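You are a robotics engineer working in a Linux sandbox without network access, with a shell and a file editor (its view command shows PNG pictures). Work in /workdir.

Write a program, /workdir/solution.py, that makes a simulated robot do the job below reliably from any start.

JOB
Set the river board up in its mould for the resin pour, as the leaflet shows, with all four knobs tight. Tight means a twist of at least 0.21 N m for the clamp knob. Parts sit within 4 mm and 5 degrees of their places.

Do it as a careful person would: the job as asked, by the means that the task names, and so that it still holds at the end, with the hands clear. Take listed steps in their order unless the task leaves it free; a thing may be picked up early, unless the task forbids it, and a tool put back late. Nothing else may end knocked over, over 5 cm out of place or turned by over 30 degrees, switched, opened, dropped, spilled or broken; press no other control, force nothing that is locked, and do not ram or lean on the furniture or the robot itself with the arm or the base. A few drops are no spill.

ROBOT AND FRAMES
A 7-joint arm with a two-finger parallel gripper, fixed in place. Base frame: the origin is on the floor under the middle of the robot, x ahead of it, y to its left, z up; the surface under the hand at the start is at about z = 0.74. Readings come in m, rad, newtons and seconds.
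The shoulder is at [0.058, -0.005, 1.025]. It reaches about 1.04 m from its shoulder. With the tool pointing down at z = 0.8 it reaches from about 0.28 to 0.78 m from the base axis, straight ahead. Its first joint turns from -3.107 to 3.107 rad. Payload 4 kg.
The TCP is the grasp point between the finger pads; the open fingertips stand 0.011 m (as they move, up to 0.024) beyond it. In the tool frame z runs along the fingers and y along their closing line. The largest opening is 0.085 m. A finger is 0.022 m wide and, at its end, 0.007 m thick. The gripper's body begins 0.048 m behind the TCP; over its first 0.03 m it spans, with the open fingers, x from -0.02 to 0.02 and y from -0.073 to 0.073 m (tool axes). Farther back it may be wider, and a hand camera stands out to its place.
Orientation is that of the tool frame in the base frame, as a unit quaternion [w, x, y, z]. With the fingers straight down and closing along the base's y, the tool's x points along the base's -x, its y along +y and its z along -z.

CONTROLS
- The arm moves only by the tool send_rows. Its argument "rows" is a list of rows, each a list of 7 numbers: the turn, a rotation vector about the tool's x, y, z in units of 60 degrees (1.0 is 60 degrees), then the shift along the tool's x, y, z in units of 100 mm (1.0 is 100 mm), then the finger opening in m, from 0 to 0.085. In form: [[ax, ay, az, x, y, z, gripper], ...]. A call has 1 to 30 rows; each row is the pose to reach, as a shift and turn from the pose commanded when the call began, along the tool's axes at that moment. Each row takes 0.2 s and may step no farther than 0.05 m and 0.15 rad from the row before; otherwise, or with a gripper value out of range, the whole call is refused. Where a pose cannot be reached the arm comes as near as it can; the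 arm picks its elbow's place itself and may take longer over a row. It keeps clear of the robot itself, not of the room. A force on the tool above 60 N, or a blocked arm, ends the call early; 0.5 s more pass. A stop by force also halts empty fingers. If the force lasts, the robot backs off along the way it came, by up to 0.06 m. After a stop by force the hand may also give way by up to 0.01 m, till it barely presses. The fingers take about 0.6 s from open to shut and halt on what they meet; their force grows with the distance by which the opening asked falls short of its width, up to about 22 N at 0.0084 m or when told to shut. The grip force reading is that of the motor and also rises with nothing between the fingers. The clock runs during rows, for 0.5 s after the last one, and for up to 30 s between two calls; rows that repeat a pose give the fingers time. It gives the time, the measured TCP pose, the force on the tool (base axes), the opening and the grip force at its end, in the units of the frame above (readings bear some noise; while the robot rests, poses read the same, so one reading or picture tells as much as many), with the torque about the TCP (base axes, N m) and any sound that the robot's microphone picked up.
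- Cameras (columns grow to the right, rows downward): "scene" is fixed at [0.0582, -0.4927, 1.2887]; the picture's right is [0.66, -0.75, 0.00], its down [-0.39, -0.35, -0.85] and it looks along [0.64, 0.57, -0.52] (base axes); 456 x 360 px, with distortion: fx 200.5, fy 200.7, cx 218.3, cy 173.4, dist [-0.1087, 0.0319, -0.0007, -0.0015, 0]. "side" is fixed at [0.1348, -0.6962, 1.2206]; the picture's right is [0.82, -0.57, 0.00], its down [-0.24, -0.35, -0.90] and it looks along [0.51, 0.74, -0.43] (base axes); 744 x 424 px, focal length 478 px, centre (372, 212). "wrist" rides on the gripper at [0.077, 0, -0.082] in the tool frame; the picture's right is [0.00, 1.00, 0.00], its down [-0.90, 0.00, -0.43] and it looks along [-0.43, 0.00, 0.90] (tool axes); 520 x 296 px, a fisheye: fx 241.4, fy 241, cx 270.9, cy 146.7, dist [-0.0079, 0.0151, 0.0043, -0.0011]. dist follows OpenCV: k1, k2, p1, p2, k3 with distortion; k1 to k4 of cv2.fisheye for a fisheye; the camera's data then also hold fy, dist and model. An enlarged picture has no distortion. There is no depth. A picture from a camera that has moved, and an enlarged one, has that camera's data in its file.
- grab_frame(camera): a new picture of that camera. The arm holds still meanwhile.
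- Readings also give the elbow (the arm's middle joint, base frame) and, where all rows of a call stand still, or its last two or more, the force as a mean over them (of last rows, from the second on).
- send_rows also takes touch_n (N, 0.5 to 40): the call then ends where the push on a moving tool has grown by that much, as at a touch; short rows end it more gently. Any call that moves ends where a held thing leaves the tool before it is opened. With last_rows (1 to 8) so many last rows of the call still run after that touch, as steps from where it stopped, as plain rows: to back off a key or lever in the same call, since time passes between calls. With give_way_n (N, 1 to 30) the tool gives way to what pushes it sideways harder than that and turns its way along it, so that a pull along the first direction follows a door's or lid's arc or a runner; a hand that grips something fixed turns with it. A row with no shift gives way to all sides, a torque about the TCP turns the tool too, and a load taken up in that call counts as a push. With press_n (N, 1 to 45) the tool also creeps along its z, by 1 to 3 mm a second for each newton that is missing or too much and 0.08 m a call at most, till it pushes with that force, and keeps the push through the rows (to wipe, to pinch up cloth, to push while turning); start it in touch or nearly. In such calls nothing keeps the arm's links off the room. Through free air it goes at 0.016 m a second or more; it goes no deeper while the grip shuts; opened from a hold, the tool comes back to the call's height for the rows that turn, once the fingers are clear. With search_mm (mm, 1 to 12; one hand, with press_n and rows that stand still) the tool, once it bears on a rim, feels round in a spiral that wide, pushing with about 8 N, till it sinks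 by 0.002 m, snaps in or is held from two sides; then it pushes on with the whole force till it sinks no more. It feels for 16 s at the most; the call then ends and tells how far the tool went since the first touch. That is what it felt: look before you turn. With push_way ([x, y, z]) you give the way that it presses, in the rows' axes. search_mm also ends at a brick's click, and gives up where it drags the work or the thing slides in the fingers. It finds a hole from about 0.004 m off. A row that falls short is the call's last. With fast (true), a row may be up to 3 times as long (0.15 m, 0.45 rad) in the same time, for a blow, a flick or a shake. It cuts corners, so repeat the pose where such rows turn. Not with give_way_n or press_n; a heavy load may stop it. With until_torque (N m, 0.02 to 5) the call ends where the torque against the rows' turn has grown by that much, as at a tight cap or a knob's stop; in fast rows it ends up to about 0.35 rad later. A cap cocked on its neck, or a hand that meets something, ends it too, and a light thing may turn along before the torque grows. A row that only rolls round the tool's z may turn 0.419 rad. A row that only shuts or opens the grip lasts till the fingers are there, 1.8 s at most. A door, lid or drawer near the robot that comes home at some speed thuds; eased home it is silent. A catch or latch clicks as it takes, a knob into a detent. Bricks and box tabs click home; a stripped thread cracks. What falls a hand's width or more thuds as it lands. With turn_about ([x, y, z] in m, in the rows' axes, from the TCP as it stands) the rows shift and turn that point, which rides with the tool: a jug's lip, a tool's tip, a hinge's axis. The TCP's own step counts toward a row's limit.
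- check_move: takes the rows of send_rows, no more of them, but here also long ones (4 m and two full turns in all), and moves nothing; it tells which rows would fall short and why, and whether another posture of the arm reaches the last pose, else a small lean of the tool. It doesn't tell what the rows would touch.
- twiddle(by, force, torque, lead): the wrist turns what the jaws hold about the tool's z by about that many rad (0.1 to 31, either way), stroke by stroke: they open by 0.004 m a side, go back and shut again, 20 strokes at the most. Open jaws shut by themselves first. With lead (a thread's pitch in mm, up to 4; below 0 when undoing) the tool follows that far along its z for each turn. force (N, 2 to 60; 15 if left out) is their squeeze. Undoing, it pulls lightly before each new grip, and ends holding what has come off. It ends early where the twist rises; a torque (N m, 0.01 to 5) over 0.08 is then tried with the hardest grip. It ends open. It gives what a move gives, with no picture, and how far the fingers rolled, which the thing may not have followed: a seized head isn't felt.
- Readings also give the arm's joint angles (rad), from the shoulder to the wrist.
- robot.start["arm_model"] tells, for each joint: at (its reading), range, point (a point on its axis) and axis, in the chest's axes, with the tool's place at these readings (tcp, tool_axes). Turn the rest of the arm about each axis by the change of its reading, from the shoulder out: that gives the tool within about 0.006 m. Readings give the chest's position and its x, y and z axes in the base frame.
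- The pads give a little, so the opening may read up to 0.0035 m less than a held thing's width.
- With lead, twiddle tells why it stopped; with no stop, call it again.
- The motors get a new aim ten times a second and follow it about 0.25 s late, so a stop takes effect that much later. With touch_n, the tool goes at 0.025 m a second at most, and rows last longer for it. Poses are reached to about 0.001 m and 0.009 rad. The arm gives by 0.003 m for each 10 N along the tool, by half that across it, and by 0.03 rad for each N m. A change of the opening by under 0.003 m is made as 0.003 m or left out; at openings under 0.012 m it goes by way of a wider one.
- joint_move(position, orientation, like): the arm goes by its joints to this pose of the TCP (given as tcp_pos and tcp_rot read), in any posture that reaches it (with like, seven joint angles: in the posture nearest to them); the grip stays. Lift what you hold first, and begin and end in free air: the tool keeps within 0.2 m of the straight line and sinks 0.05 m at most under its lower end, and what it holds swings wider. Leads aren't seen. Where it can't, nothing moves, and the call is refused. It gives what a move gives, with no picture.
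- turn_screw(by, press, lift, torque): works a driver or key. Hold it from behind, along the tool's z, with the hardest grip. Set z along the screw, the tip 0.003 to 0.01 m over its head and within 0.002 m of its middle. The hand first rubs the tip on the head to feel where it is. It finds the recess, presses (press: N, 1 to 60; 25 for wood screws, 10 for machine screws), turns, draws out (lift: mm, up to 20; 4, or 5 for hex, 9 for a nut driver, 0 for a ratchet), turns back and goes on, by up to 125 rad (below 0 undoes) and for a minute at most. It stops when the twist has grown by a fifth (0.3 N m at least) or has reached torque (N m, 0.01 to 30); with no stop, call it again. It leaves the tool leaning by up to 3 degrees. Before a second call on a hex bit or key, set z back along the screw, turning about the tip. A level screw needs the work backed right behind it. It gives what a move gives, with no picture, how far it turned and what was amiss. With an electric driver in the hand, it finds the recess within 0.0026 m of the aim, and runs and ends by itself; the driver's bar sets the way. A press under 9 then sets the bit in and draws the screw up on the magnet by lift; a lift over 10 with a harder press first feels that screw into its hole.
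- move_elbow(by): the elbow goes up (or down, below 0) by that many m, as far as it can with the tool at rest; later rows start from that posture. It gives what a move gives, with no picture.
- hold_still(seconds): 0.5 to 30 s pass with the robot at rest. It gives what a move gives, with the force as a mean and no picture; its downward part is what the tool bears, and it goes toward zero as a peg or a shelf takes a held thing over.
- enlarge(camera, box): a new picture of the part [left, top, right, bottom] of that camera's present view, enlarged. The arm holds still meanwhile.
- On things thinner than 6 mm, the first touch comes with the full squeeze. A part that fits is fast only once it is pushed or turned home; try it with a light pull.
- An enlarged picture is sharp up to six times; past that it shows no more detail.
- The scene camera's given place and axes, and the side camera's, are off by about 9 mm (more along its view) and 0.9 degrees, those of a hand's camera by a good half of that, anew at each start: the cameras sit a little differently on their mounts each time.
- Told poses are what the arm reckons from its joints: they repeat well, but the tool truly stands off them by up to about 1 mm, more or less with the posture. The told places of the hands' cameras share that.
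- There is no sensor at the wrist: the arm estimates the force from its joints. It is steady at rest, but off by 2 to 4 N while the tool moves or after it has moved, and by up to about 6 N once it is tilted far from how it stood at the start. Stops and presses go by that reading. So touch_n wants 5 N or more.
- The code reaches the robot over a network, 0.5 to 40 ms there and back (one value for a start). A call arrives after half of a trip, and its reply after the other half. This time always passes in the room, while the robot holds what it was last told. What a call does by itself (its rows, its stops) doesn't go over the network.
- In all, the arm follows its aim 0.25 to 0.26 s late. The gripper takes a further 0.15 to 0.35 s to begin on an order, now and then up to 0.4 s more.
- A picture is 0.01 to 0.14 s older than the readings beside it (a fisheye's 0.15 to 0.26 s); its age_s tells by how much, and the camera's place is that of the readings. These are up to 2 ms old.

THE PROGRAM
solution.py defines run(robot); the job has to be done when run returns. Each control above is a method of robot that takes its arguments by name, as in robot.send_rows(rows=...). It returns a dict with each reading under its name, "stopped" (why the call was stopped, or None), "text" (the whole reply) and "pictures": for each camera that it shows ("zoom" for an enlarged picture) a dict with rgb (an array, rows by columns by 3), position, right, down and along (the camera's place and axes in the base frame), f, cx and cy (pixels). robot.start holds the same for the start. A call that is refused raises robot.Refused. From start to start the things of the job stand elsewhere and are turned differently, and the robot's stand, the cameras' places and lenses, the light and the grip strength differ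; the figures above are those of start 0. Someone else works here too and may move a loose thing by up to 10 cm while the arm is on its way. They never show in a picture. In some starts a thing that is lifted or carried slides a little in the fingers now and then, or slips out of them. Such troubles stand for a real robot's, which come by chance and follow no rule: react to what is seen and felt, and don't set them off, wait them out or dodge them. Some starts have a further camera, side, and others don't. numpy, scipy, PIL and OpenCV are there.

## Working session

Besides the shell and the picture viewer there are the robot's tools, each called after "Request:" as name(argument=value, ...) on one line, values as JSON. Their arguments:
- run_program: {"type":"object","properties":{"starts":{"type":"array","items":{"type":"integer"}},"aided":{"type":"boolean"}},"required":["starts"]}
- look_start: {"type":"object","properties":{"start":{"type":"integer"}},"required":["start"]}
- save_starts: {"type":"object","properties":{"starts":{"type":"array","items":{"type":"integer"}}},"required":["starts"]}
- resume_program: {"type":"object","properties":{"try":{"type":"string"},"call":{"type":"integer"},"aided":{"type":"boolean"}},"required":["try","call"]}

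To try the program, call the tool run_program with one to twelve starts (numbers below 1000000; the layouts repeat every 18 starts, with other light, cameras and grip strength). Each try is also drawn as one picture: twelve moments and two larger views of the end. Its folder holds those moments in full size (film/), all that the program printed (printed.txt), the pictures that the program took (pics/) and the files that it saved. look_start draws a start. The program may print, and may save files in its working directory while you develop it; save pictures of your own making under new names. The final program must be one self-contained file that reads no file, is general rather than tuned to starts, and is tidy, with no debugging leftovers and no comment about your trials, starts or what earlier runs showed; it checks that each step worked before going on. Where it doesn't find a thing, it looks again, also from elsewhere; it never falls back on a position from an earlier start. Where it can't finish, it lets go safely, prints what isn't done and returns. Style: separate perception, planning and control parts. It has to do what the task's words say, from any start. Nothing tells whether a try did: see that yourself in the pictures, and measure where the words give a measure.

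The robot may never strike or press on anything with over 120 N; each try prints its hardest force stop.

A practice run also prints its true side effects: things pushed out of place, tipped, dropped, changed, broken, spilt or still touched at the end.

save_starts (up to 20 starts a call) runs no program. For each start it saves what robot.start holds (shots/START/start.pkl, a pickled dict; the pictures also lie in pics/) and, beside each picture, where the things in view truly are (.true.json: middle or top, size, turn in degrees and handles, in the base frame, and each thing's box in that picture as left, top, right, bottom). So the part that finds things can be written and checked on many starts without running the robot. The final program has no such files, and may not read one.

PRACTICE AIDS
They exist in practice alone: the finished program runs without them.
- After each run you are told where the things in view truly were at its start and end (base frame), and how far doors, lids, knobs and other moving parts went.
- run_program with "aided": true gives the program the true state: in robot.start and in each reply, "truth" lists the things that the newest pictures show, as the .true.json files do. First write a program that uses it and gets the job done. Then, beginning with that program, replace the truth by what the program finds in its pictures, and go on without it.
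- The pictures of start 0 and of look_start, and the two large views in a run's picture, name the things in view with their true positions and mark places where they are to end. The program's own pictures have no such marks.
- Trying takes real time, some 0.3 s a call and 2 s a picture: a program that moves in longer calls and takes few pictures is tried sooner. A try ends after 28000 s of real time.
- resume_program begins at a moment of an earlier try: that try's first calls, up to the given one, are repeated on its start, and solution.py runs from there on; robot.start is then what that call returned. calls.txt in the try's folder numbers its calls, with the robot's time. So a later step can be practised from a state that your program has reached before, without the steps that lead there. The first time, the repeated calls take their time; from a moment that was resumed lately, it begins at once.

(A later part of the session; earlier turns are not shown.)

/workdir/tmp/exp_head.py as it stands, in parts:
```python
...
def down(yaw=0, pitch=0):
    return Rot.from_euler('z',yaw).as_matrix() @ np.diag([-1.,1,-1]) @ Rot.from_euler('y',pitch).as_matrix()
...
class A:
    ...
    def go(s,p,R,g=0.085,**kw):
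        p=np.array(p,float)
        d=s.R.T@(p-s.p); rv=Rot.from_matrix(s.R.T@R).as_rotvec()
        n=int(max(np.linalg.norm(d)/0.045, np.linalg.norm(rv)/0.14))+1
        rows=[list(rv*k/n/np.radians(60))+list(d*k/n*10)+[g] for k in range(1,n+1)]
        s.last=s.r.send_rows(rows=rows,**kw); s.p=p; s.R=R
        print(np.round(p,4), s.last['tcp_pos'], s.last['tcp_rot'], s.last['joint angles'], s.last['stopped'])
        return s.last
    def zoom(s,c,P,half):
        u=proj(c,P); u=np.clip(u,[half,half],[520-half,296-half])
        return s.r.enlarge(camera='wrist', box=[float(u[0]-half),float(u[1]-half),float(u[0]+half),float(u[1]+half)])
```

View /workdir/tmp/m.png

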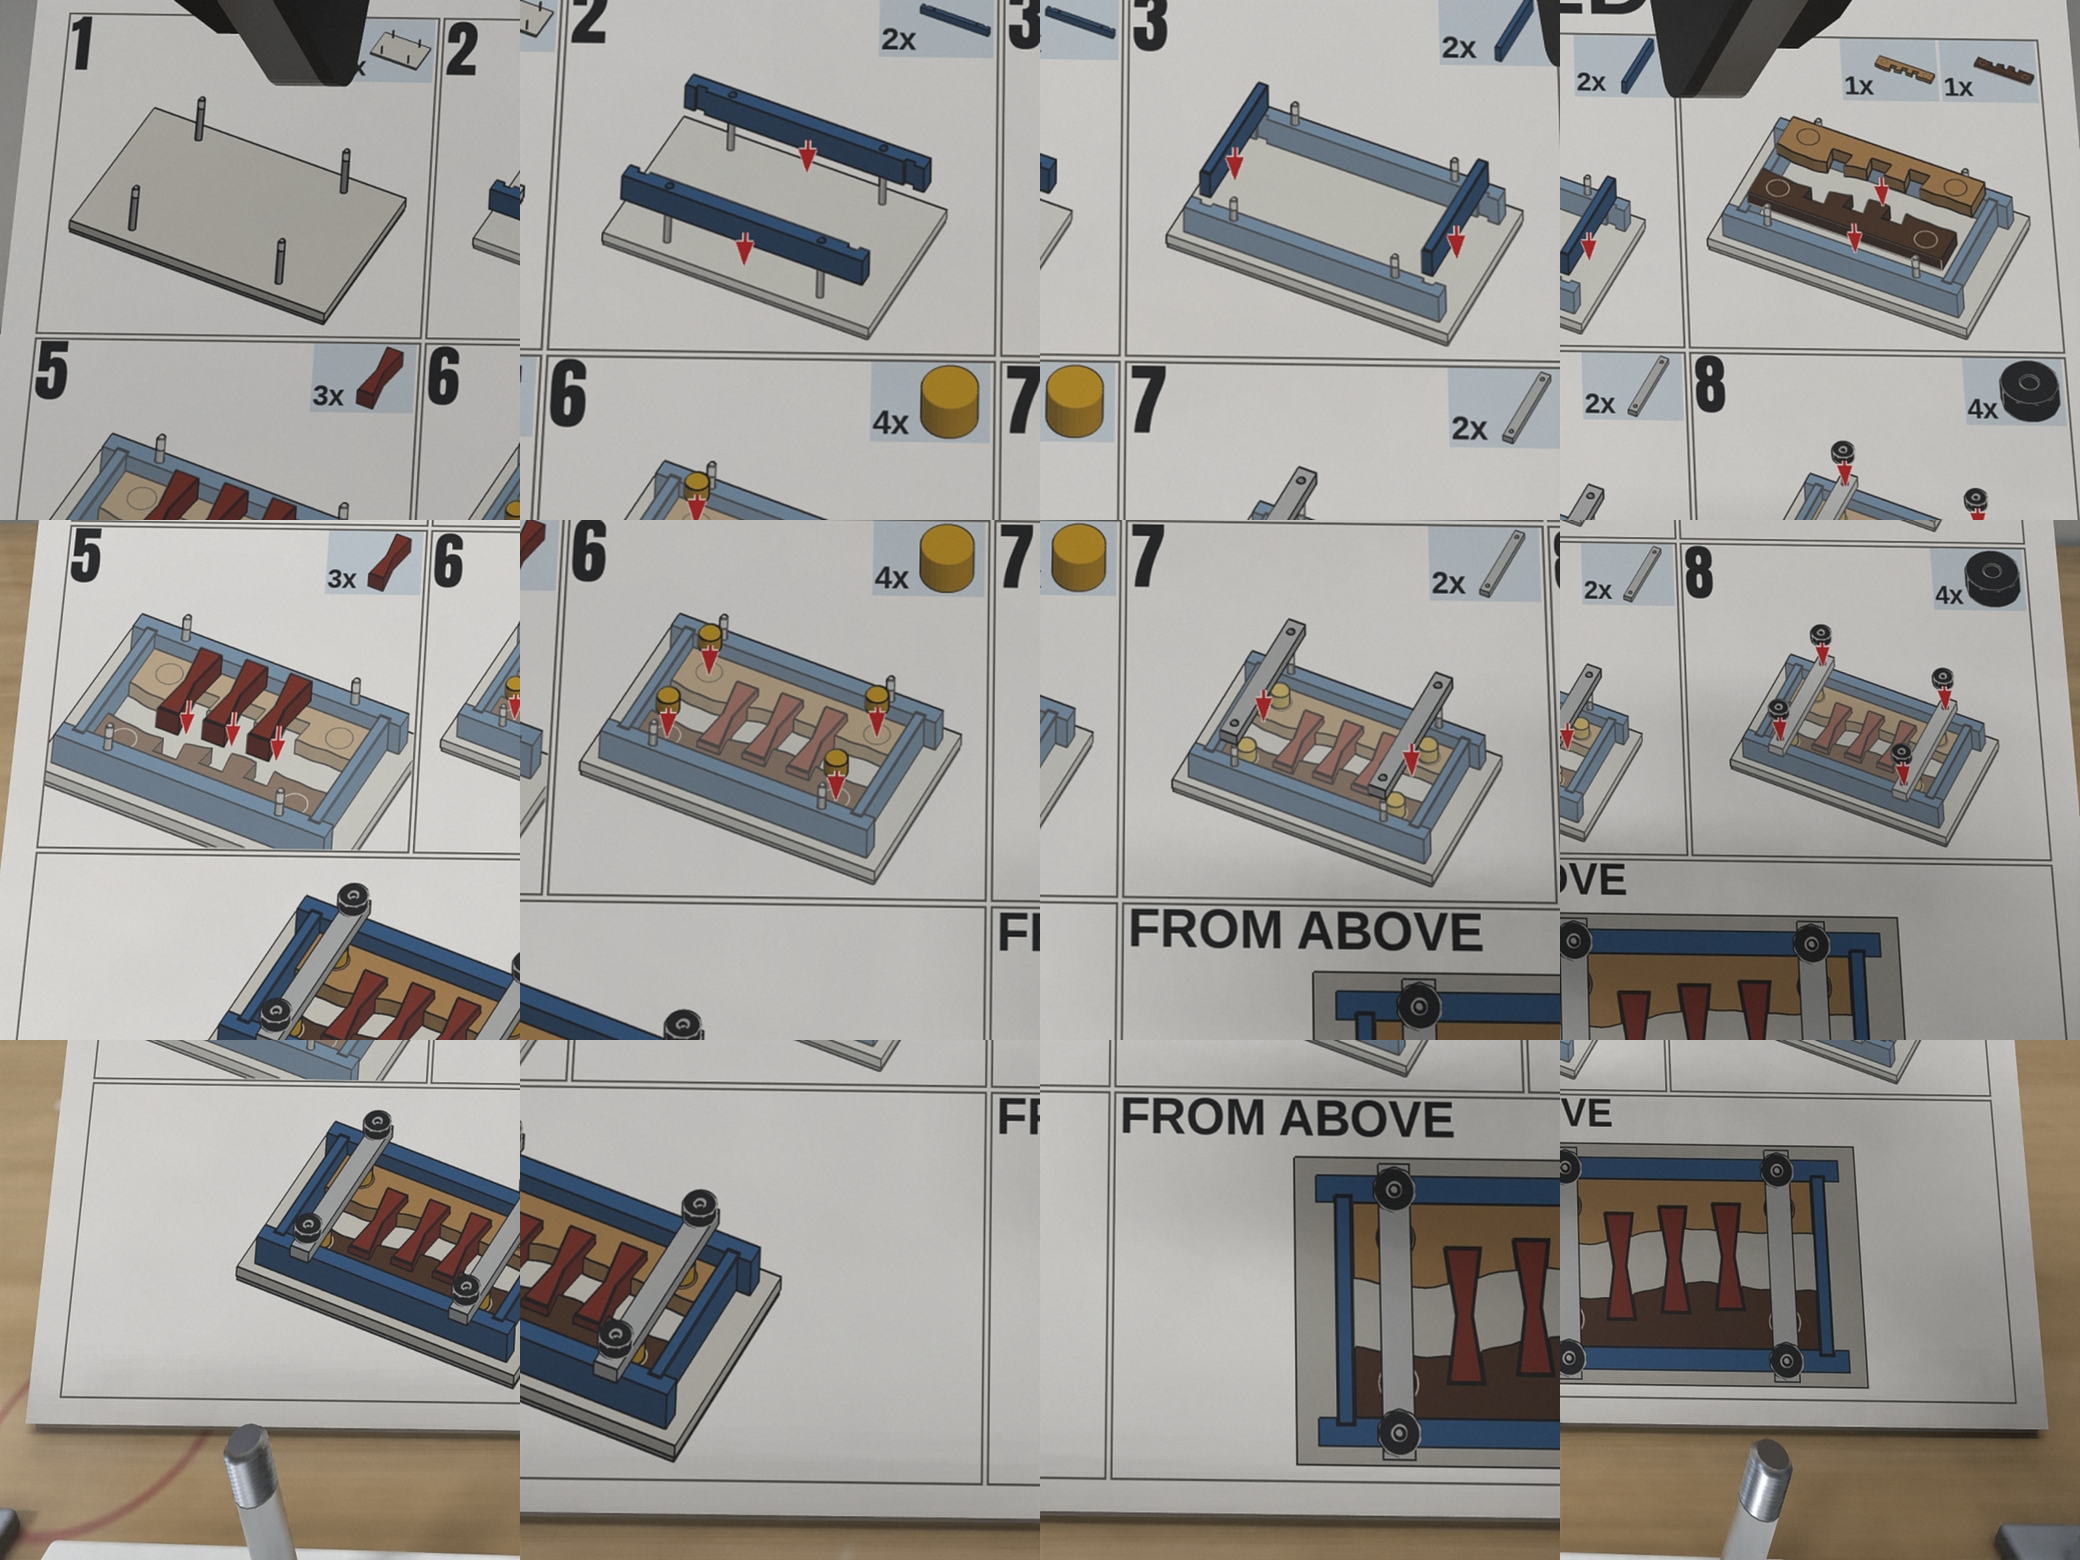

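```bash
cd /workdir; cat tmp/exp_head.py > solution.py; cat >> solution.py <<'EOF'
CAM=np.array([0.077,0,-0.082])
def run(robot):
    a=A(robot)
    def look(P,h,yaw=0,pitch=0.444,halves=(148,),offs=((0,0),)):
        R=down(yaw,pitch)
        al=R@np.array([-0.43,0,0.903])
        cam=np.array(P)-al*h
        a.go(cam-R@CAM,R)
        c=robot.grab_frame(camera='wrist')['pictures']['wrist']
        for hf in halves:
            for o in offs:
                a.zoom(c,np.array(P)+[o[0],o[1],0],hf)
    look([0.575,0.36,0.76],0.33,halves=(148,))
    look([0.50,0.30,0.76],0.25,halves=(80,))
    look([0.58,0.30,0.76],0.25,halves=(80,))
    look([0.66,0.30,0.76],0.25,halves=(80,))
    look([0.48,0.43,0.76],0.25,halves=(60,))
    look([0.66,0.43,0.76],0.25,halves=(60,))
    look([0.63,0.03,0.76],0.30,halves=(148,))
    look([0.60,-0.29,0.76],0.33,halves=(148,))
    look([0.66,-0.22,0.76],0.25,halves=(110,))
    look([0.46,-0.19,0.76],0.25,halves=(110,))
    look([0.52,-0.42,0.76],0.22,halves=(110,))
    look([0.70,-0.42,0.76],0.22,halves=(110,))
EOF
```

```text
(no output)
```

Request:
run_program(starts=[1])

```text
start 1: the program ran to its end; ended at 24 s after 36 calls; force stops 0; side effects: none; picture: runs/004_start1/film.png
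truly, at the start (base frame, m): mould base middle [0.63, 0.03, 0.785], turned -90.0 degrees; long mould wall middle [0.574, 0.458, 0.768], turned 2.0 degrees; short mould wall middle [0.681, -0.287, 0.768], turned -90.0 degrees; hold-down bar middle [0.661, -0.177, 0.756], turned -90.0 degrees; long mould wall middle [0.575, 0.409, 0.768], turned 2.0 degrees; short mould wall middle [0.681, -0.342, 0.768], turned -90.0 degrees; hold-down bar middle [0.661, -0.232, 0.756], turned -90.0 degrees; dark wood slab middle [0.577, 0.348, 0.758], turned 2.0 degrees; pale wood slab middle [0.579, 0.253, 0.758], turned 2.0 degrees; bow-tie key middle [0.425, -0.128, 0.752], turned 120.0 degrees; bow-tie key middle [0.49, -0.233, 0.763], turned -90.0 degrees; bow-tie key middle [0.49, -0.288, 0.763], turned -90.0 degrees; pressure pad middle [0.741, -0.401, 0.758], turned -90.0 degrees; pressure pad middle [0.702, -0.449, 0.752], turned -176.0 degrees; pressure pad middle [0.631, -0.401, 0.758], turned -90.0 degrees; pressure pad middle [0.569, -0.38, 0.758], turned -59.0 degrees
truly, at the end (base frame, m): mould base middle [0.63, 0.03, 0.785], turned -90.0 degrees; long mould wall middle [0.574, 0.458, 0.768], turned 2.0 degrees; short mould wall middle [0.681, -0.287, 0.768], turned -90.0 degrees; hold-down bar middle [0.661, -0.177, 0.756], turned -90.0 degrees; long mould wall middle [0.575, 0.409, 0.768], turned 2.0 degrees; short mould wall middle [0.681, -0.342, 0.768], turned -90.0 degrees; hold-down bar middle [0.661, -0.232, 0.756], turned -90.0 degrees; dark wood slab middle [0.577, 0.348, 0.758], turned 2.0 degrees; pale wood slab middle [0.579, 0.253, 0.758], turned 2.0 degrees; bow-tie key middle [0.425, -0.128, 0.752], turned 120.0 degrees; bow-tie key middle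 [0.49, -0.233, 0.763], turned -90.0 degrees; bow-tie key middle [0.49, -0.288, 0.763], turned -90.0 degrees; pressure pad middle [0.741, -0.401, 0.758], turned -90.0 degrees; pressure pad middle [0.702, -0.449, 0.752], turned -176.0 degrees; pressure pad middle [0.631, -0.401, 0.758], turned -90.0 degrees; pressure pad middle [0.569, -0.38, 0.758], turned -59.0 degrees
[0.6092 0.36   0.9829] [0.5605, 0.2902, 1.0178] [-0.156, 0.001, 0.988, 0.0] [0.354, 1.045, -0.634, 0.361, 0.361, 2.053, 2.503] None
[0.5342 0.3    0.9029] [0.4969, 0.2307, 0.9293] [-0.155, 0.001, 0.988, 0.002] [0.086, 0.848, -0.695, 1.169, 0.311, 1.527, 2.429] None
[0.6142 0.3    0.9029] [0.5753, 0.2304, 0.9398] [-0.156, 0.0, 0.988, 0.002] [0.166, 1.016, -0.649, 0.731, 0.363, 1.772, 2.546] None
[0.6942 0.3    0.9029] [0.6256, 0.2304, 0.9458] [-0.155, 0.0, 0.988, 0.001] [0.293, 1.22, -0.586, 0.173, 0.424, 2.063, 2.704] None
[0.5142 0.43   0.9029] [0.448, 0.3602, 0.9221] [-0.155, 0.001, 0.988, 0.001] [0.368, 0.892, -0.63, 1.068, 0.243, 1.51, 2.248] None
[0.6942 0.43   0.9029] [0.5704, 0.36, 0.9385] [-0.155, 0.001, 0.988, 0.001] [0.515, 1.258, -0.538, 0.093, 0.335, 2.061, 2.51] None
[0.6642 0.03   0.9529] [0.5337, -0.0388, 0.983] [-0.154, 0.0, 0.988, 0.002] [-0.307, 0.731, -0.492, 1.121, 0.281, 1.67, 3.0] None
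[ 0.6342 -0.29    0.9829] [0.5101, -0.2539, 0.9994] [-0.153, 0.0, 0.988, 0.003] [-0.84, 1.065, -1.388, 0.904, 1.035, 2.053, 3.067] None
[ 0.6942 -0.22    0.9029] [0.5808, -0.1848, 0.9298] [-0.15, 0.001, 0.989, -0.001] [-0.637, 1.185, -1.337, 0.827, 1.08, 1.965, 2.962] None
[ 0.4942 -0.19    0.9029] [0.3827, -0.1543, 0.9016] [-0.15, 0.001, 0.989, -0.001] [-1.096, 1.061, -1.501, 1.735, 0.909, 1.682, 2.557] None
[ 0.5542 -0.42    0.8729] [0.4383, -0.355, 0.8824] [-0.15, 0.001, 0.989, -0.001] [-1.133, 1.367, -1.681, 1.178, 1.4, 2.049, 3.063] None
[ 0.7342 -0.42    0.8729] [0.4485, -0.3534, 0.8833] [-0.147, 0.005, 0.989, -0.003] [-1.112, 1.361, -1.672, 1.152, 1.403, 2.042, 3.06] None
```

```bash
cd /workdir; cat > tmp/mont.py <<'EOF'
import cv2, numpy as np, glob, sys
def mont(fs, out, cols=4, size=None):
    ims=[cv2.imread(f) for f in fs]
    if size: ims=[cv2.resize(i,None,fx=size/max(i.shape[:2]),fy=size/max(i.shape[:2]),interpolation=cv2.INTER_AREA) for i in ims]
    h=max(i.shape[0] for i in ims); w=max(i.shape[1] for i in ims)
    rows=(len(ims)+cols-1)//cols
    m=np.zeros((rows*h,cols*w,3),np.uint8)
    for k,(i,f) in enumerate(zip(ims,fs)):
        i=i.copy(); cv2.putText(i,f.split('/')[-1][:-4],(3,14),0,0.45,(0,255,0),1)
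        m[k//cols*h:k//cols*h+i.shape[0],k%cols*w:k%cols*w+i.shape[1]]=i
    cv2.imwrite(out,m)
if __name__=='__main__':
    out=sys.argv[1]; cols=int(sys.argv[2]); size=int(sys.argv[3])
    mont(sys.argv[4:],out,cols,size or None)
EOF
python3 tmp/mont.py tmp/m.png 4 0 runs/004_start1/pics/*zoom.png
```

```text
(no output)
```

View /workdir/tmp/m.png

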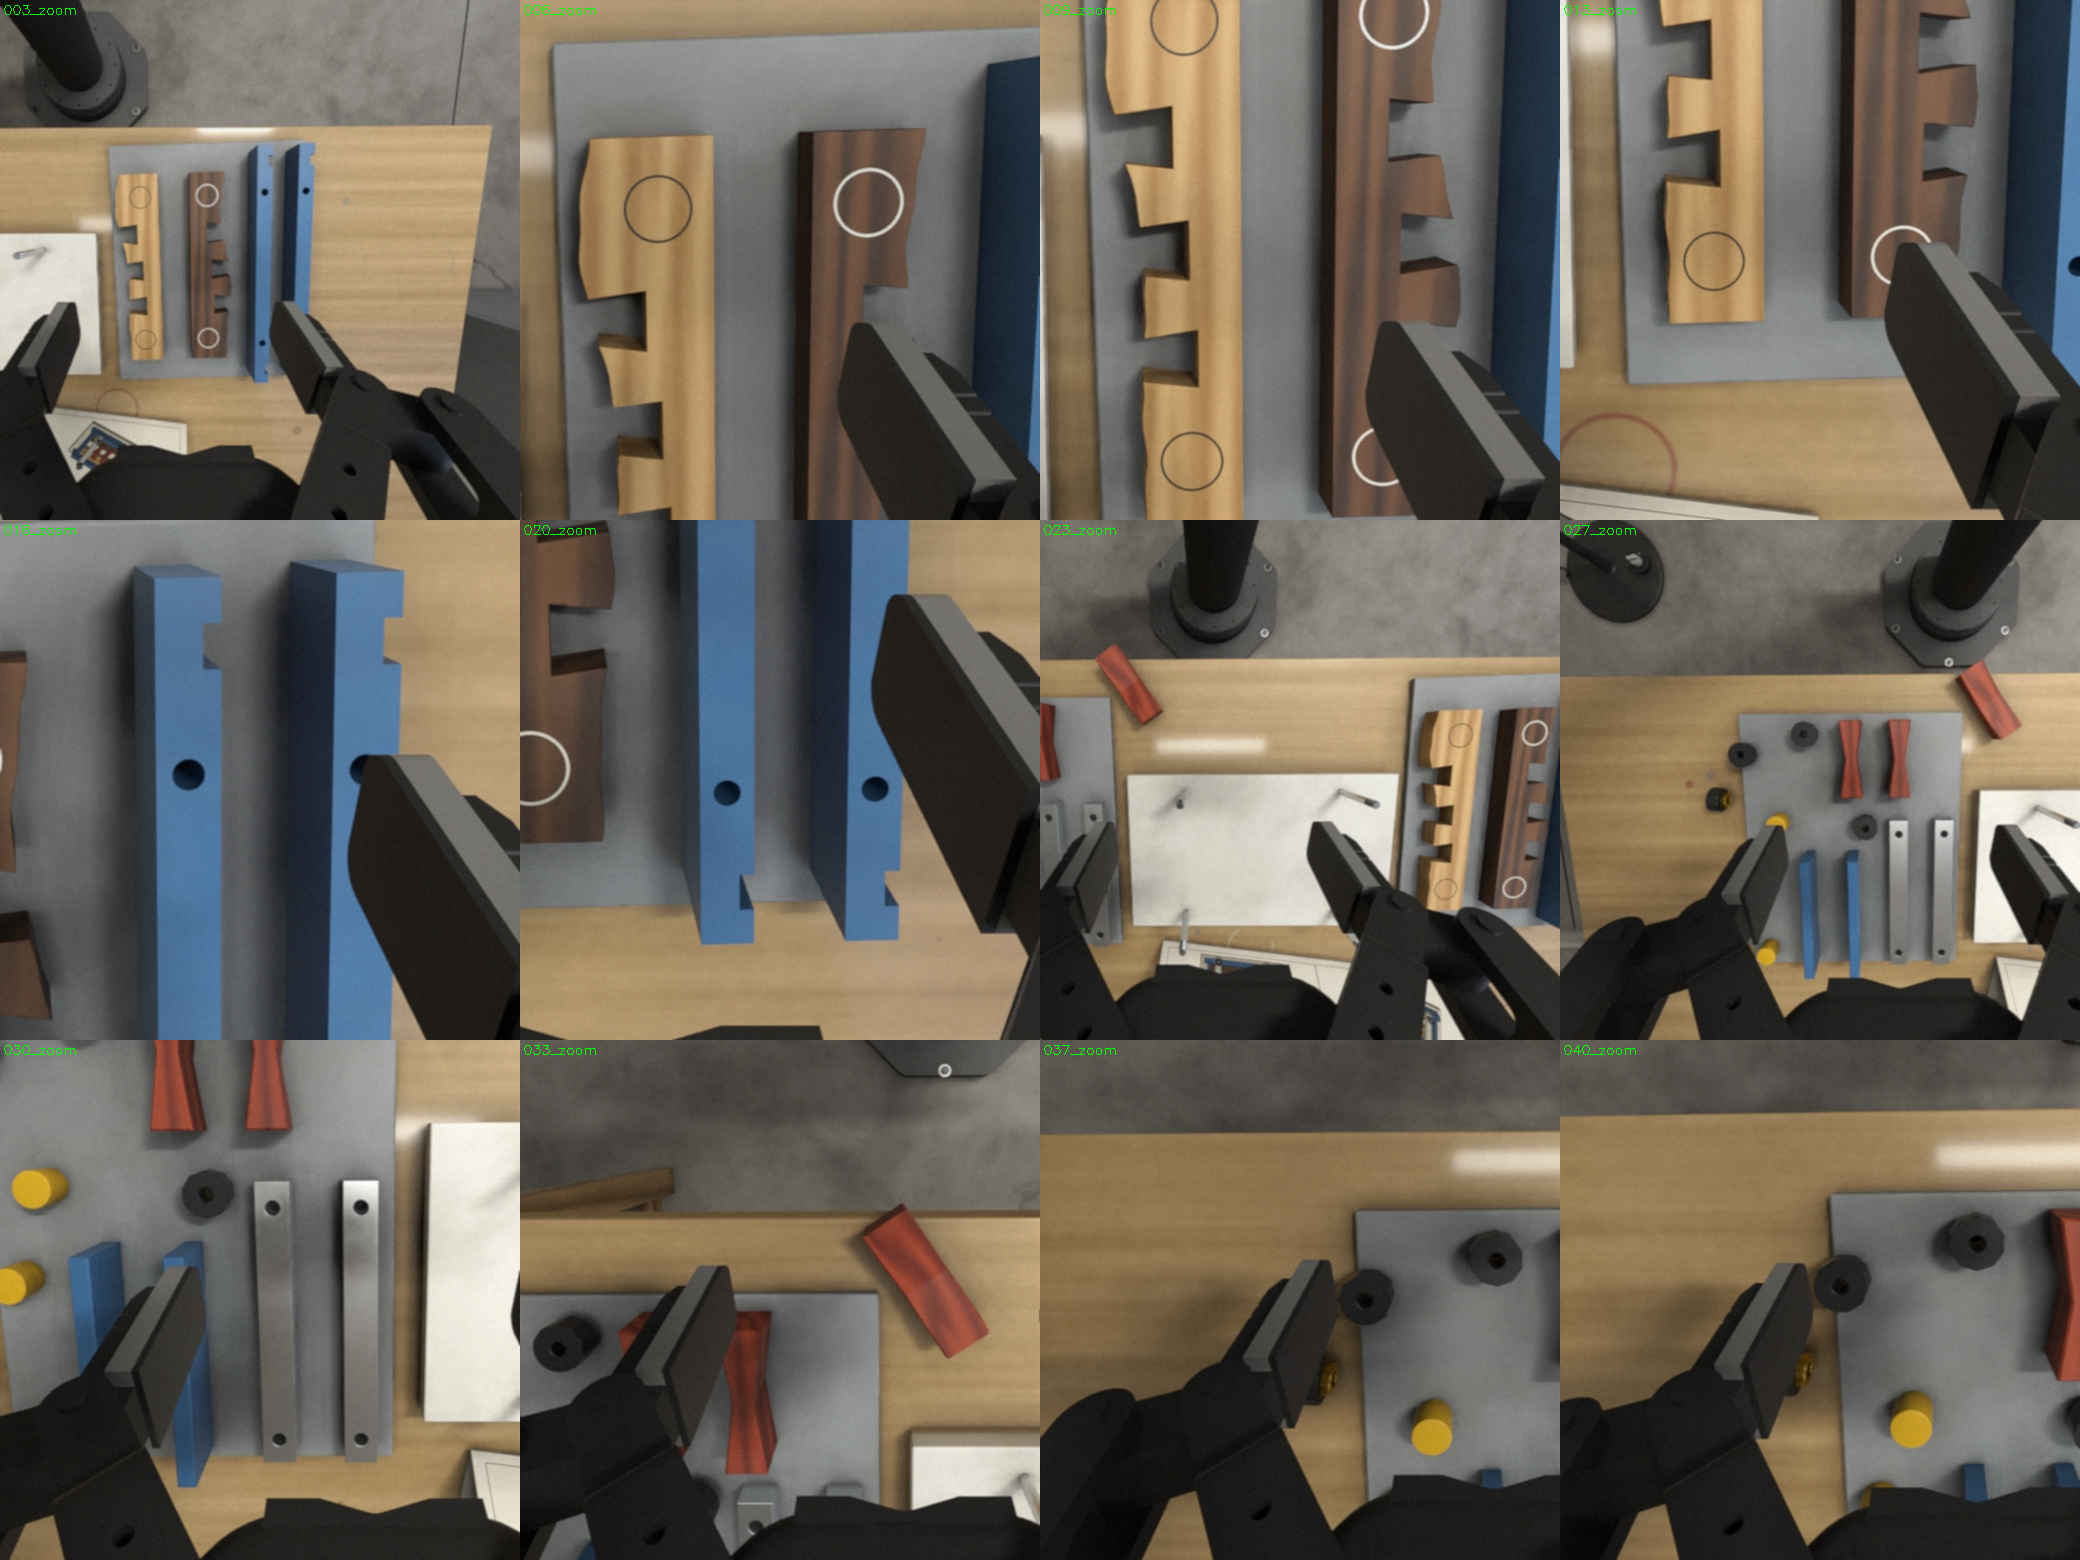

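```bash
cd /workdir; python3 -c "
import pickle, numpy as np
from scipy.spatial.transform import Rotation as Rot
np.set_printoptions(precision=4,suppress=True,linewidth=200)
for s in range(18):
    d=pickle.load(open(f'shots/{s}/start.pkl','rb'))
    m=d['arm_model']; C=np.array(d['chest axes']).T
    R=C@np.array(m['tool_axes']).T
    q=d['tcp_rot']; R2=Rot.from_quat([q[1],q[2],q[3],q[0]]).as_matrix()
    w=d['pictures']['wrist']
    Rc=np.array([w['right'],w['down'],w['along']]).T
    print(s, np.abs(R-R2).max().round(4), R.T@(w['position']-d['tcp_pos']), Rot.from_matrix(R.T@Rc).as_euler('xyz',degrees=True), w['f'],w['fy'],w['cx'],w['cy'],w['dist'],w['rgb'].shape, d['pictures']['scene']['f'], d['pictures']['side']['f'], m['point'][0])
"; python3 tmp/mont.py tmp/m.png 4 0 shots/{0,1,2,3,4,5,6,7,8,9,10,11,12,13,14,15,16,17}/pics/000_wrist.png
```

```text
0 0.0014 [ 0.0766 -0.0003 -0.0813] [-25.5097  -0.0174  89.9874] 241.4 241.0 270.9 146.7 [-0.0079  0.0151  0.0043 -0.0011] (296, 520, 3) 200.5 477.7 [0.06, 0.0, -0.1284]
1 0.001 [ 0.0771  0.0004 -0.0814] [-25.4233   0.0083  89.9932] 241.4 241.0 270.9 146.7 [-0.0079  0.0151  0.0043 -0.0011] (296, 520, 3) 240.1 551.7 [0.06, 0.0, -0.1284]
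2 0.0007 [ 0.0769 -0.0005 -0.0812] [-25.4846  -0.0463  89.9785] 241.4 241.0 270.9 146.7 [-0.0079  0.0151  0.0043 -0.0011] (296, 520, 3) 266.8 558.0 [0.06, 0.0, -0.1284]
3 0.001 [ 0.0767 -0.0004 -0.0811] [-25.447    0.0733  89.9578] 241.4 241.0 270.9 146.7 [-0.0079  0.0151  0.0043 -0.0011] (296, 520, 3) 242.1 539.5 [0.06, 0.0, -0.1284]
4 0.0006 [ 0.0764 -0.0004 -0.0811] [-25.5159   0.0634  89.9996] 241.4 241.0 270.9 146.7 [-0.0079  0.0151  0.0043 -0.0011] (296, 520, 3) 262.7 475.5 [0.06, 0.0, -0.1284]
5 0.0011 [ 0.0771  0.0003 -0.0812] [-25.5501  -0.0642  90.0183] 241.4 241.0 270.9 146.7 [-0.0079  0.0151  0.0043 -0.0011] (296, 520, 3) 238.8 477.2 [0.06, 0.0, -0.1284]
6 0.0007 [ 0.0764  0.0002 -0.0812] [-25.5664  -0.1253  89.978 ] 241.4 241.0 270.9 146.7 [-0.0079  0.0151  0.0043 -0.0011] (296, 520, 3) 222.7 582.5 [0.06, 0.0, -0.1284]
7 0.0012 [ 0.0775 -0.0002 -0.0812] [-25.4719   0.0164  90.1061] 241.4 241.0 270.9 146.7 [-0.0079  0.0151  0.0043 -0.0011] (296, 520, 3) 209.8 555.7 [0.06, 0.0, -0.1284]
8 0.0009 [ 0.0775 -0.     -0.0812] [-25.5431  -0.0477  90.0002] 241.4 241.0 270.9 146.7 [-0.0079  0.0151  0.0043 -0.0011] (296, 520, 3) 200.1 484.9 [0.06, 0.0, -0.1284]
9 0.0009 [ 0.0764 -0.0004 -0.0811] [-25.4203  -0.0013  90.0009] 241.4 241.0 270.9 146.7 [-0.0079  0.0151  0.0043 -0.0011] (296, 520, 3) 232.9 496.2 [0.06, 0.0, -0.1284]
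10 0.001 [ 0.0767  0.0008 -0.0813] [-25.4317   0.0213  90.0204] 241.4 241.0 270.9 146.7 [-0.0079  0.0151  0.0043 -0.0011] (296, 520, 3) 226.1 535.9 [0.06, 0.0, -0.1284]
11 0.0005 [ 0.0765  0.0002 -0.0813] [-25.4765   0.0127  90.0152] 241.4 241.0 270.9 146.7 [-0.0079  0.0151  0.0043 -0.0011] (296, 520, 3) 222.4 476.1 [0.06, 0.0, -0.1284]
12 0.001 [ 0.0768 -0.0004 -0.0811] [-25.4813   0.0203  90.0017] 241.4 241.0 270.9 146.7 [-0.0079  0.0151  0.0043 -0.0011] (296, 520, 3) 233.6 582.5 [0.06, 0.0, -0.1284]
13 0.0006 [ 0.0774 -0.0003 -0.0809] [-25.4999   0.0662  90.0391] 241.4 241.0 270.9 146.7 [-0.0079  0.0151  0.0043 -0.0011] (296, 520, 3) 217.3 444.0 [0.06, 0.0, -0.1284]
14 0.0007 [ 0.0765  0.0003 -0.0813] [-25.5323   0.0443  89.9604] 241.4 241.0 270.9 146.7 [-0.0079  0.0151  0.0043 -0.0011] (296, 520, 3) 227.6 479.5 [0.06, 0.0, -0.1284]
15 0.0005 [ 0.0773  0.0004 -0.0811] [-25.4396   0.1299  90.0397] 241.4 241.0 270.9 146.7 [-0.0079  0.0151  0.0043 -0.0011] (296, 520, 3) 198.7 562.0 [0.06, 0.0, -0.1284]
16 0.0006 [ 0.0772 -0.0004 -0.0813] [-25.4832  -0.0533  89.9955] 241.4 241.0 270.9 146.7 [-0.0079  0.0151  0.0043 -0.0011] (296, 520, 3) 212.9 494.5 [0.06, 0.0, -0.1284]
17 0.0011 [ 0.0769 -0.0009 -0.0808] [-25.488   -0.0912  90.0066] 241.4 241.0 270.9 146.7 [-0.0079  0.0151  0.0043 -0.0011] (296, 520, 3) 264.5 440.6 [0.06, 0.0, -0.1284]
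```

View /workdir/tmp/m.png

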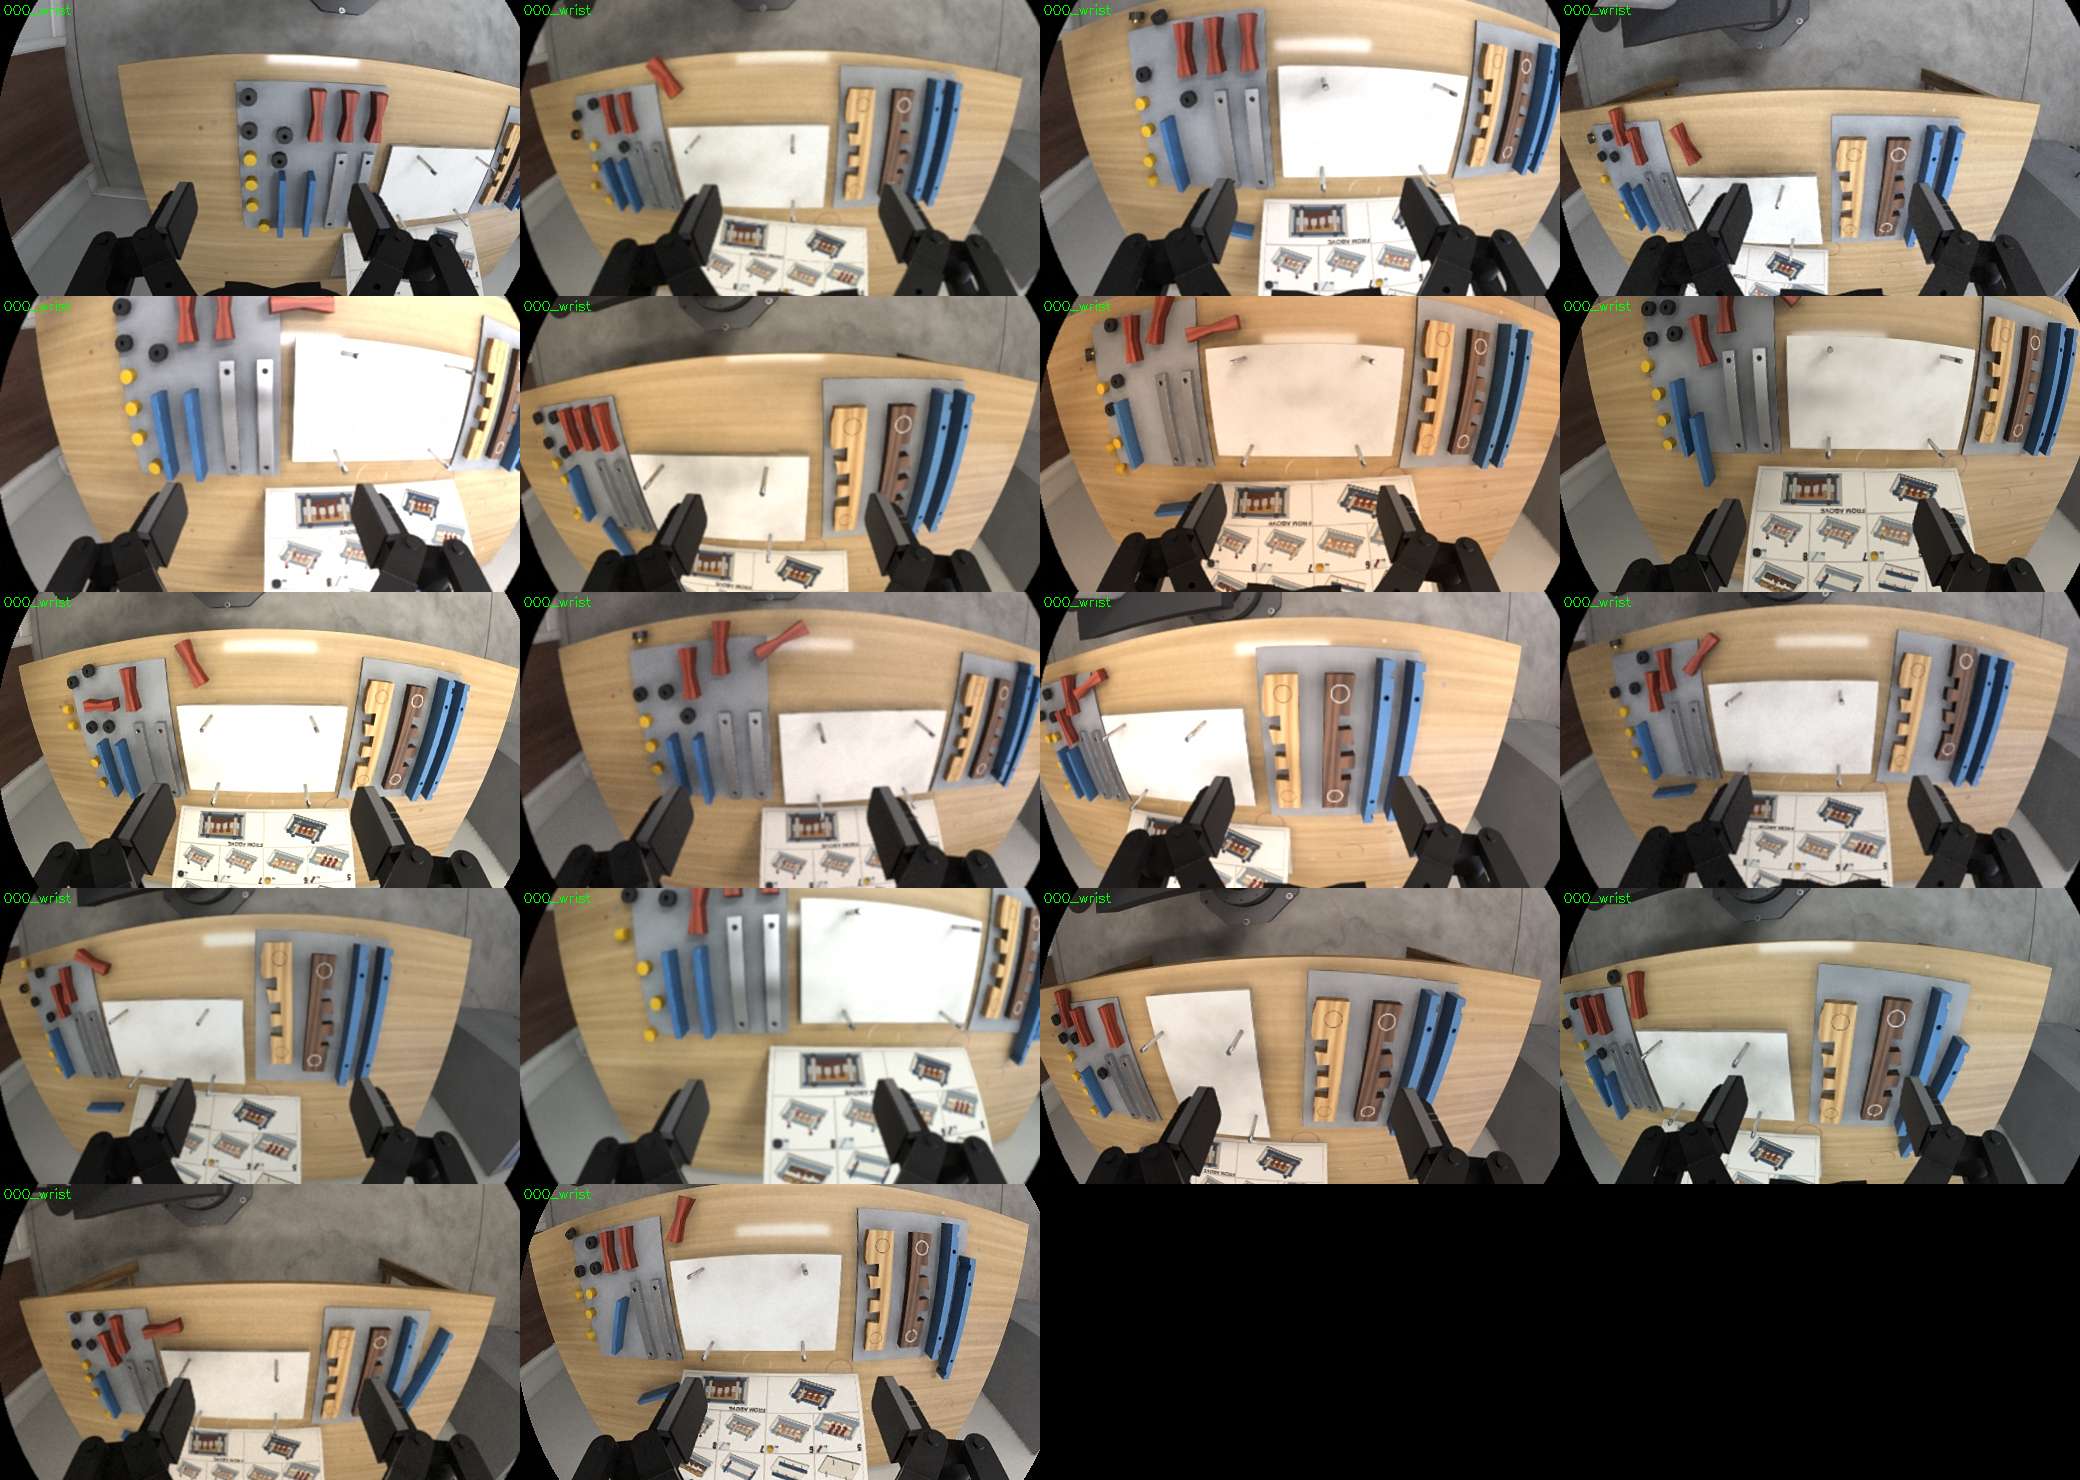

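```bash
cd /workdir; mkdir -p dev; cat > dev/exp_head.py <<'EOF'
import numpy as np, cv2, pickle, time
from scipy.spatial.transform import Rotation as Rot
np.set_printoptions(precision=4,suppress=True,linewidth=200)
def rotm(v): return cv2.Rodrigues(np.asarray(v,float))[0]
def rotv(R): return Rot.from_matrix(R).as_rotvec()
def pose(R=None,p=(0,0,0)):
    T=np.eye(4)
    if R is not None: T[:3,:3]=R
    T[:3,3]=p; return T
def inv(T): return pose(T[:3,:3].T,-T[:3,:3].T@T[:3,3])
def Rq(q): return Rot.from_quat([q[1],q[2],q[3],q[0]]).as_matrix()
def down(yaw=0, pitch=0, roll=0):
    "yaw: direction of tool x (camera side); pitch>0 leans tool z toward tool x"
    return rotm([0,0,yaw]) @ np.diag([1.,-1,-1]) @ rotm([0,pitch,0]) @ rotm([roll,0,0])
MOUNT=pose(rotm([0,0,np.pi/2])@rotm([np.radians(-25.5),0,0]),[0.0769,0,-0.0812])
class Kin:
    def __init__(s,start):
        m=start['arm_model']; C=np.array(start['chest axes']).T; o=np.array(start['chest position'])
        s.q0=np.array(m['at']); s.lim=np.array(m['range'])
        s.ax=np.array(m['axis'])@C.T; s.ax/=np.linalg.norm(s.ax,axis=1)[:,None]
        s.pt=np.array(m['point'])@C.T+o
        s.T0=pose(Rot.from_matrix(C@np.array(m['tool_axes']).T).as_matrix(), C@m['tcp']+o)
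    def fk(s,q):
        R=np.eye(3); t=np.zeros(3); A=np.empty((7,3)); P=np.empty((7,3))
        for i in range(7):
            A[i]=R@s.ax[i]; P[i]=R@s.pt[i]+t
            Ri=rotm(s.ax[i]*(q[i]-s.q0[i]))
            t=t+R@(s.pt[i]-Ri@s.pt[i]); R=R@Ri
        T=pose(R,t)@s.T0
        J=np.vstack([np.cross(A,T[:3,3]-P).T,A.T])
        return T,J,P
    def ik(s,T,q,n=60):
        q=np.array(q,float); W=np.array([1,1,1,.3,.3,.3])
        for _ in range(n):
            F,J,P=s.fk(q)
            e=np.r_[T[:3,3]-F[:3,3],rotv(T[:3,:3]@F[:3,:3].T)]*W
            if np.linalg.norm(e)<1e-4: return q
            J=J*W[:,None]
            dq=J.T@np.linalg.solve(J@J.T+1e-4*np.eye(6),e)
            q=np.clip(q+dq*min(1,0.4/np.abs(dq).max()),s.lim[:,0]+0.05,s.lim[:,1]-0.05)
        return None
    def solve(s,T):
        w=T[:3,3]-0.31*T[:3,2]; az=np.arctan2(w[1],w[0]-0.06)
        best=None
        for q7 in (0,2,-2):
            q=s.ik(T,[-az,0.6,0,1.2,0,1.3,q7])
            if q is not None and (best is None or abs(q[2])+abs(q[4])<abs(best[2])+abs(best[4])): best=q
        return best
def proj(c,P):
    d=np.array(P)-c['position']; x,y,z=d@c['right'],d@c['down'],d@c['along']
    r=np.hypot(x,y); th=np.arctan2(r,z); k=c['dist']
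    td=th*(1+k[0]*th**2+k[1]*th**4+k[2]*th**6+k[3]*th**8)
    return np.array([c['cx']+c['f']*td*x/r, c['cy']+c['fy']*td*y/r])
class A:
    def __init__(s, robot):
        s.r=robot; s.k=Kin(robot.start); s.log=[]; s.note(robot.start); s.g=0.085
    def note(s,r):
        s.last=r; s.T=pose(Rq(r['tcp_rot']),r['tcp_pos']); s.q=np.array(r['joint angles']); return r
    def err(s,T):
        D=inv(T)@s.T; return np.r_[(s.T[:3,3]-T[:3,3])*1000,rotv(D[:3,:3])*1000].round(1)
    def go(s,T,g=None,hold=0,step=0.045,**kw):
        if g is not None: s.g=g
        D=inv(s.T)@T; d=D[:3,3]; rv=rotv(D[:3,:3])
        n=int(max(np.linalg.norm(d)/step, np.linalg.norm(rv)/0.14))+1
        rows=[[float(x) for x in list(rv*k/n/np.radians(60))+list(d*k/n*10)+[s.g]] for k in list(range(1,n+1))+[n]*hold]
        s.note(s.r.send_rows(rows=rows,**kw))
        print('go',s.last['clock'],s.err(T), s.q, s.last['contact_force'],s.last['width'],s.last['stopped'])
        return s.last
    def jump(s,T):
        q=s.k.solve(T)
        if q is None: print('no ik',T[:3,3]); return False
        x,y,z,w=Rot.from_matrix(T[:3,:3]).as_quat()
        try:
            s.note(s.r.joint_move(position=[float(v) for v in T[:3,3]],orientation=[float(v) for v in (w,x,y,z)],like=[float(v) for v in q]))
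        except s.r.Refused as e:
            print('refused',e); return False
        print('jump',s.last['clock'],s.err(T),s.q,q,s.last['contact_force'],s.last['stopped']); return True
    def still(s,t=0.5):
        return s.note(s.r.hold_still(seconds=t))
    def zoom(s,P,half,tag=''):
        Tc=s.T@MOUNT; c=dict(s.r.start['pictures']['wrist']); c.update(position=Tc[:3,3],right=Tc[:3,0],down=Tc[:3,1],along=Tc[:3,2])
        u=proj(c,P); u=np.clip(u,[half,half],[520-half,296-half])
        r=s.r.enlarge(camera='wrist', box=[float(u[0]-half),float(u[1]-half),float(u[0]+half),float(u[1]+half)])
        s.log.append(dict(tag=tag,pic=r['pictures']['zoom'],T=s.T.copy(),q=s.q.copy(),width=s.last['width'],P=np.array(P)))
        return r
    def view(s,P,h,yaw,tilt=0,off=0.2):
        "camera h from P; line of sight tilted by tilt from the vertical (toward -tool x); P sits off rad above the picture's middle"
        pitch=np.radians(25.5)-off-tilt
        R=down(yaw,pitch); sight=down(yaw,-tilt)[:,2]
        return pose(R,np.array(P)-sight*h-R@MOUNT[:3,3])
    def save(s,name='log.pkl'):
        pickle.dump(s.log,open(name,'wb'))
EOF
cat dev/exp_head.py > solution.py; cat >> solution.py <<'EOF'
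def run(robot):
    a=A(robot); t0=time.time()
    B=np.array([0.48,0.08,0.76])
    def shot(P,h,yaw,tilt,half,tag):
        T=a.view(P,h,yaw,tilt)
        if not a.jump(T): return
        a.still(0.5); print('   ',a.err(T)); a.still(1.0); print('   ',a.err(T))
        a.zoom(P,half,tag)
        print('   mount',(inv(a.T)@np.r_[a.log[-1]['pic']['position'],1])[:3], 'fk', (a.k.fk(a.q)[0][:3,3]-a.T[:3,3])*1000, time.time()-t0)
    for yaw in (0,0.8,1.57,2.4,-0.8,-1.57,-2.4):
        shot(B,0.42,yaw,0.1,110,'base')
    for yaw,tilt in ((2.6,0.5),(-2.6,0.5),(1.57,0.5),(-1.57,0.5),(1.0,-0.3)):
        shot(B,0.38,yaw,tilt,110,'base')
    T=a.view(B,0.35,1.0,0.1); a.go(T); a.go(T); a.go(T); a.go(T)
    for d in (0.01,0.001,0.0005,0.0003,-0.0003,-0.0005,-0.001,-0.01):
        T[0,3]+=d; a.go(T); a.still(0.5); print('   ',a.err(T))
    a.save()
EOF
```

```text
(no output)
```

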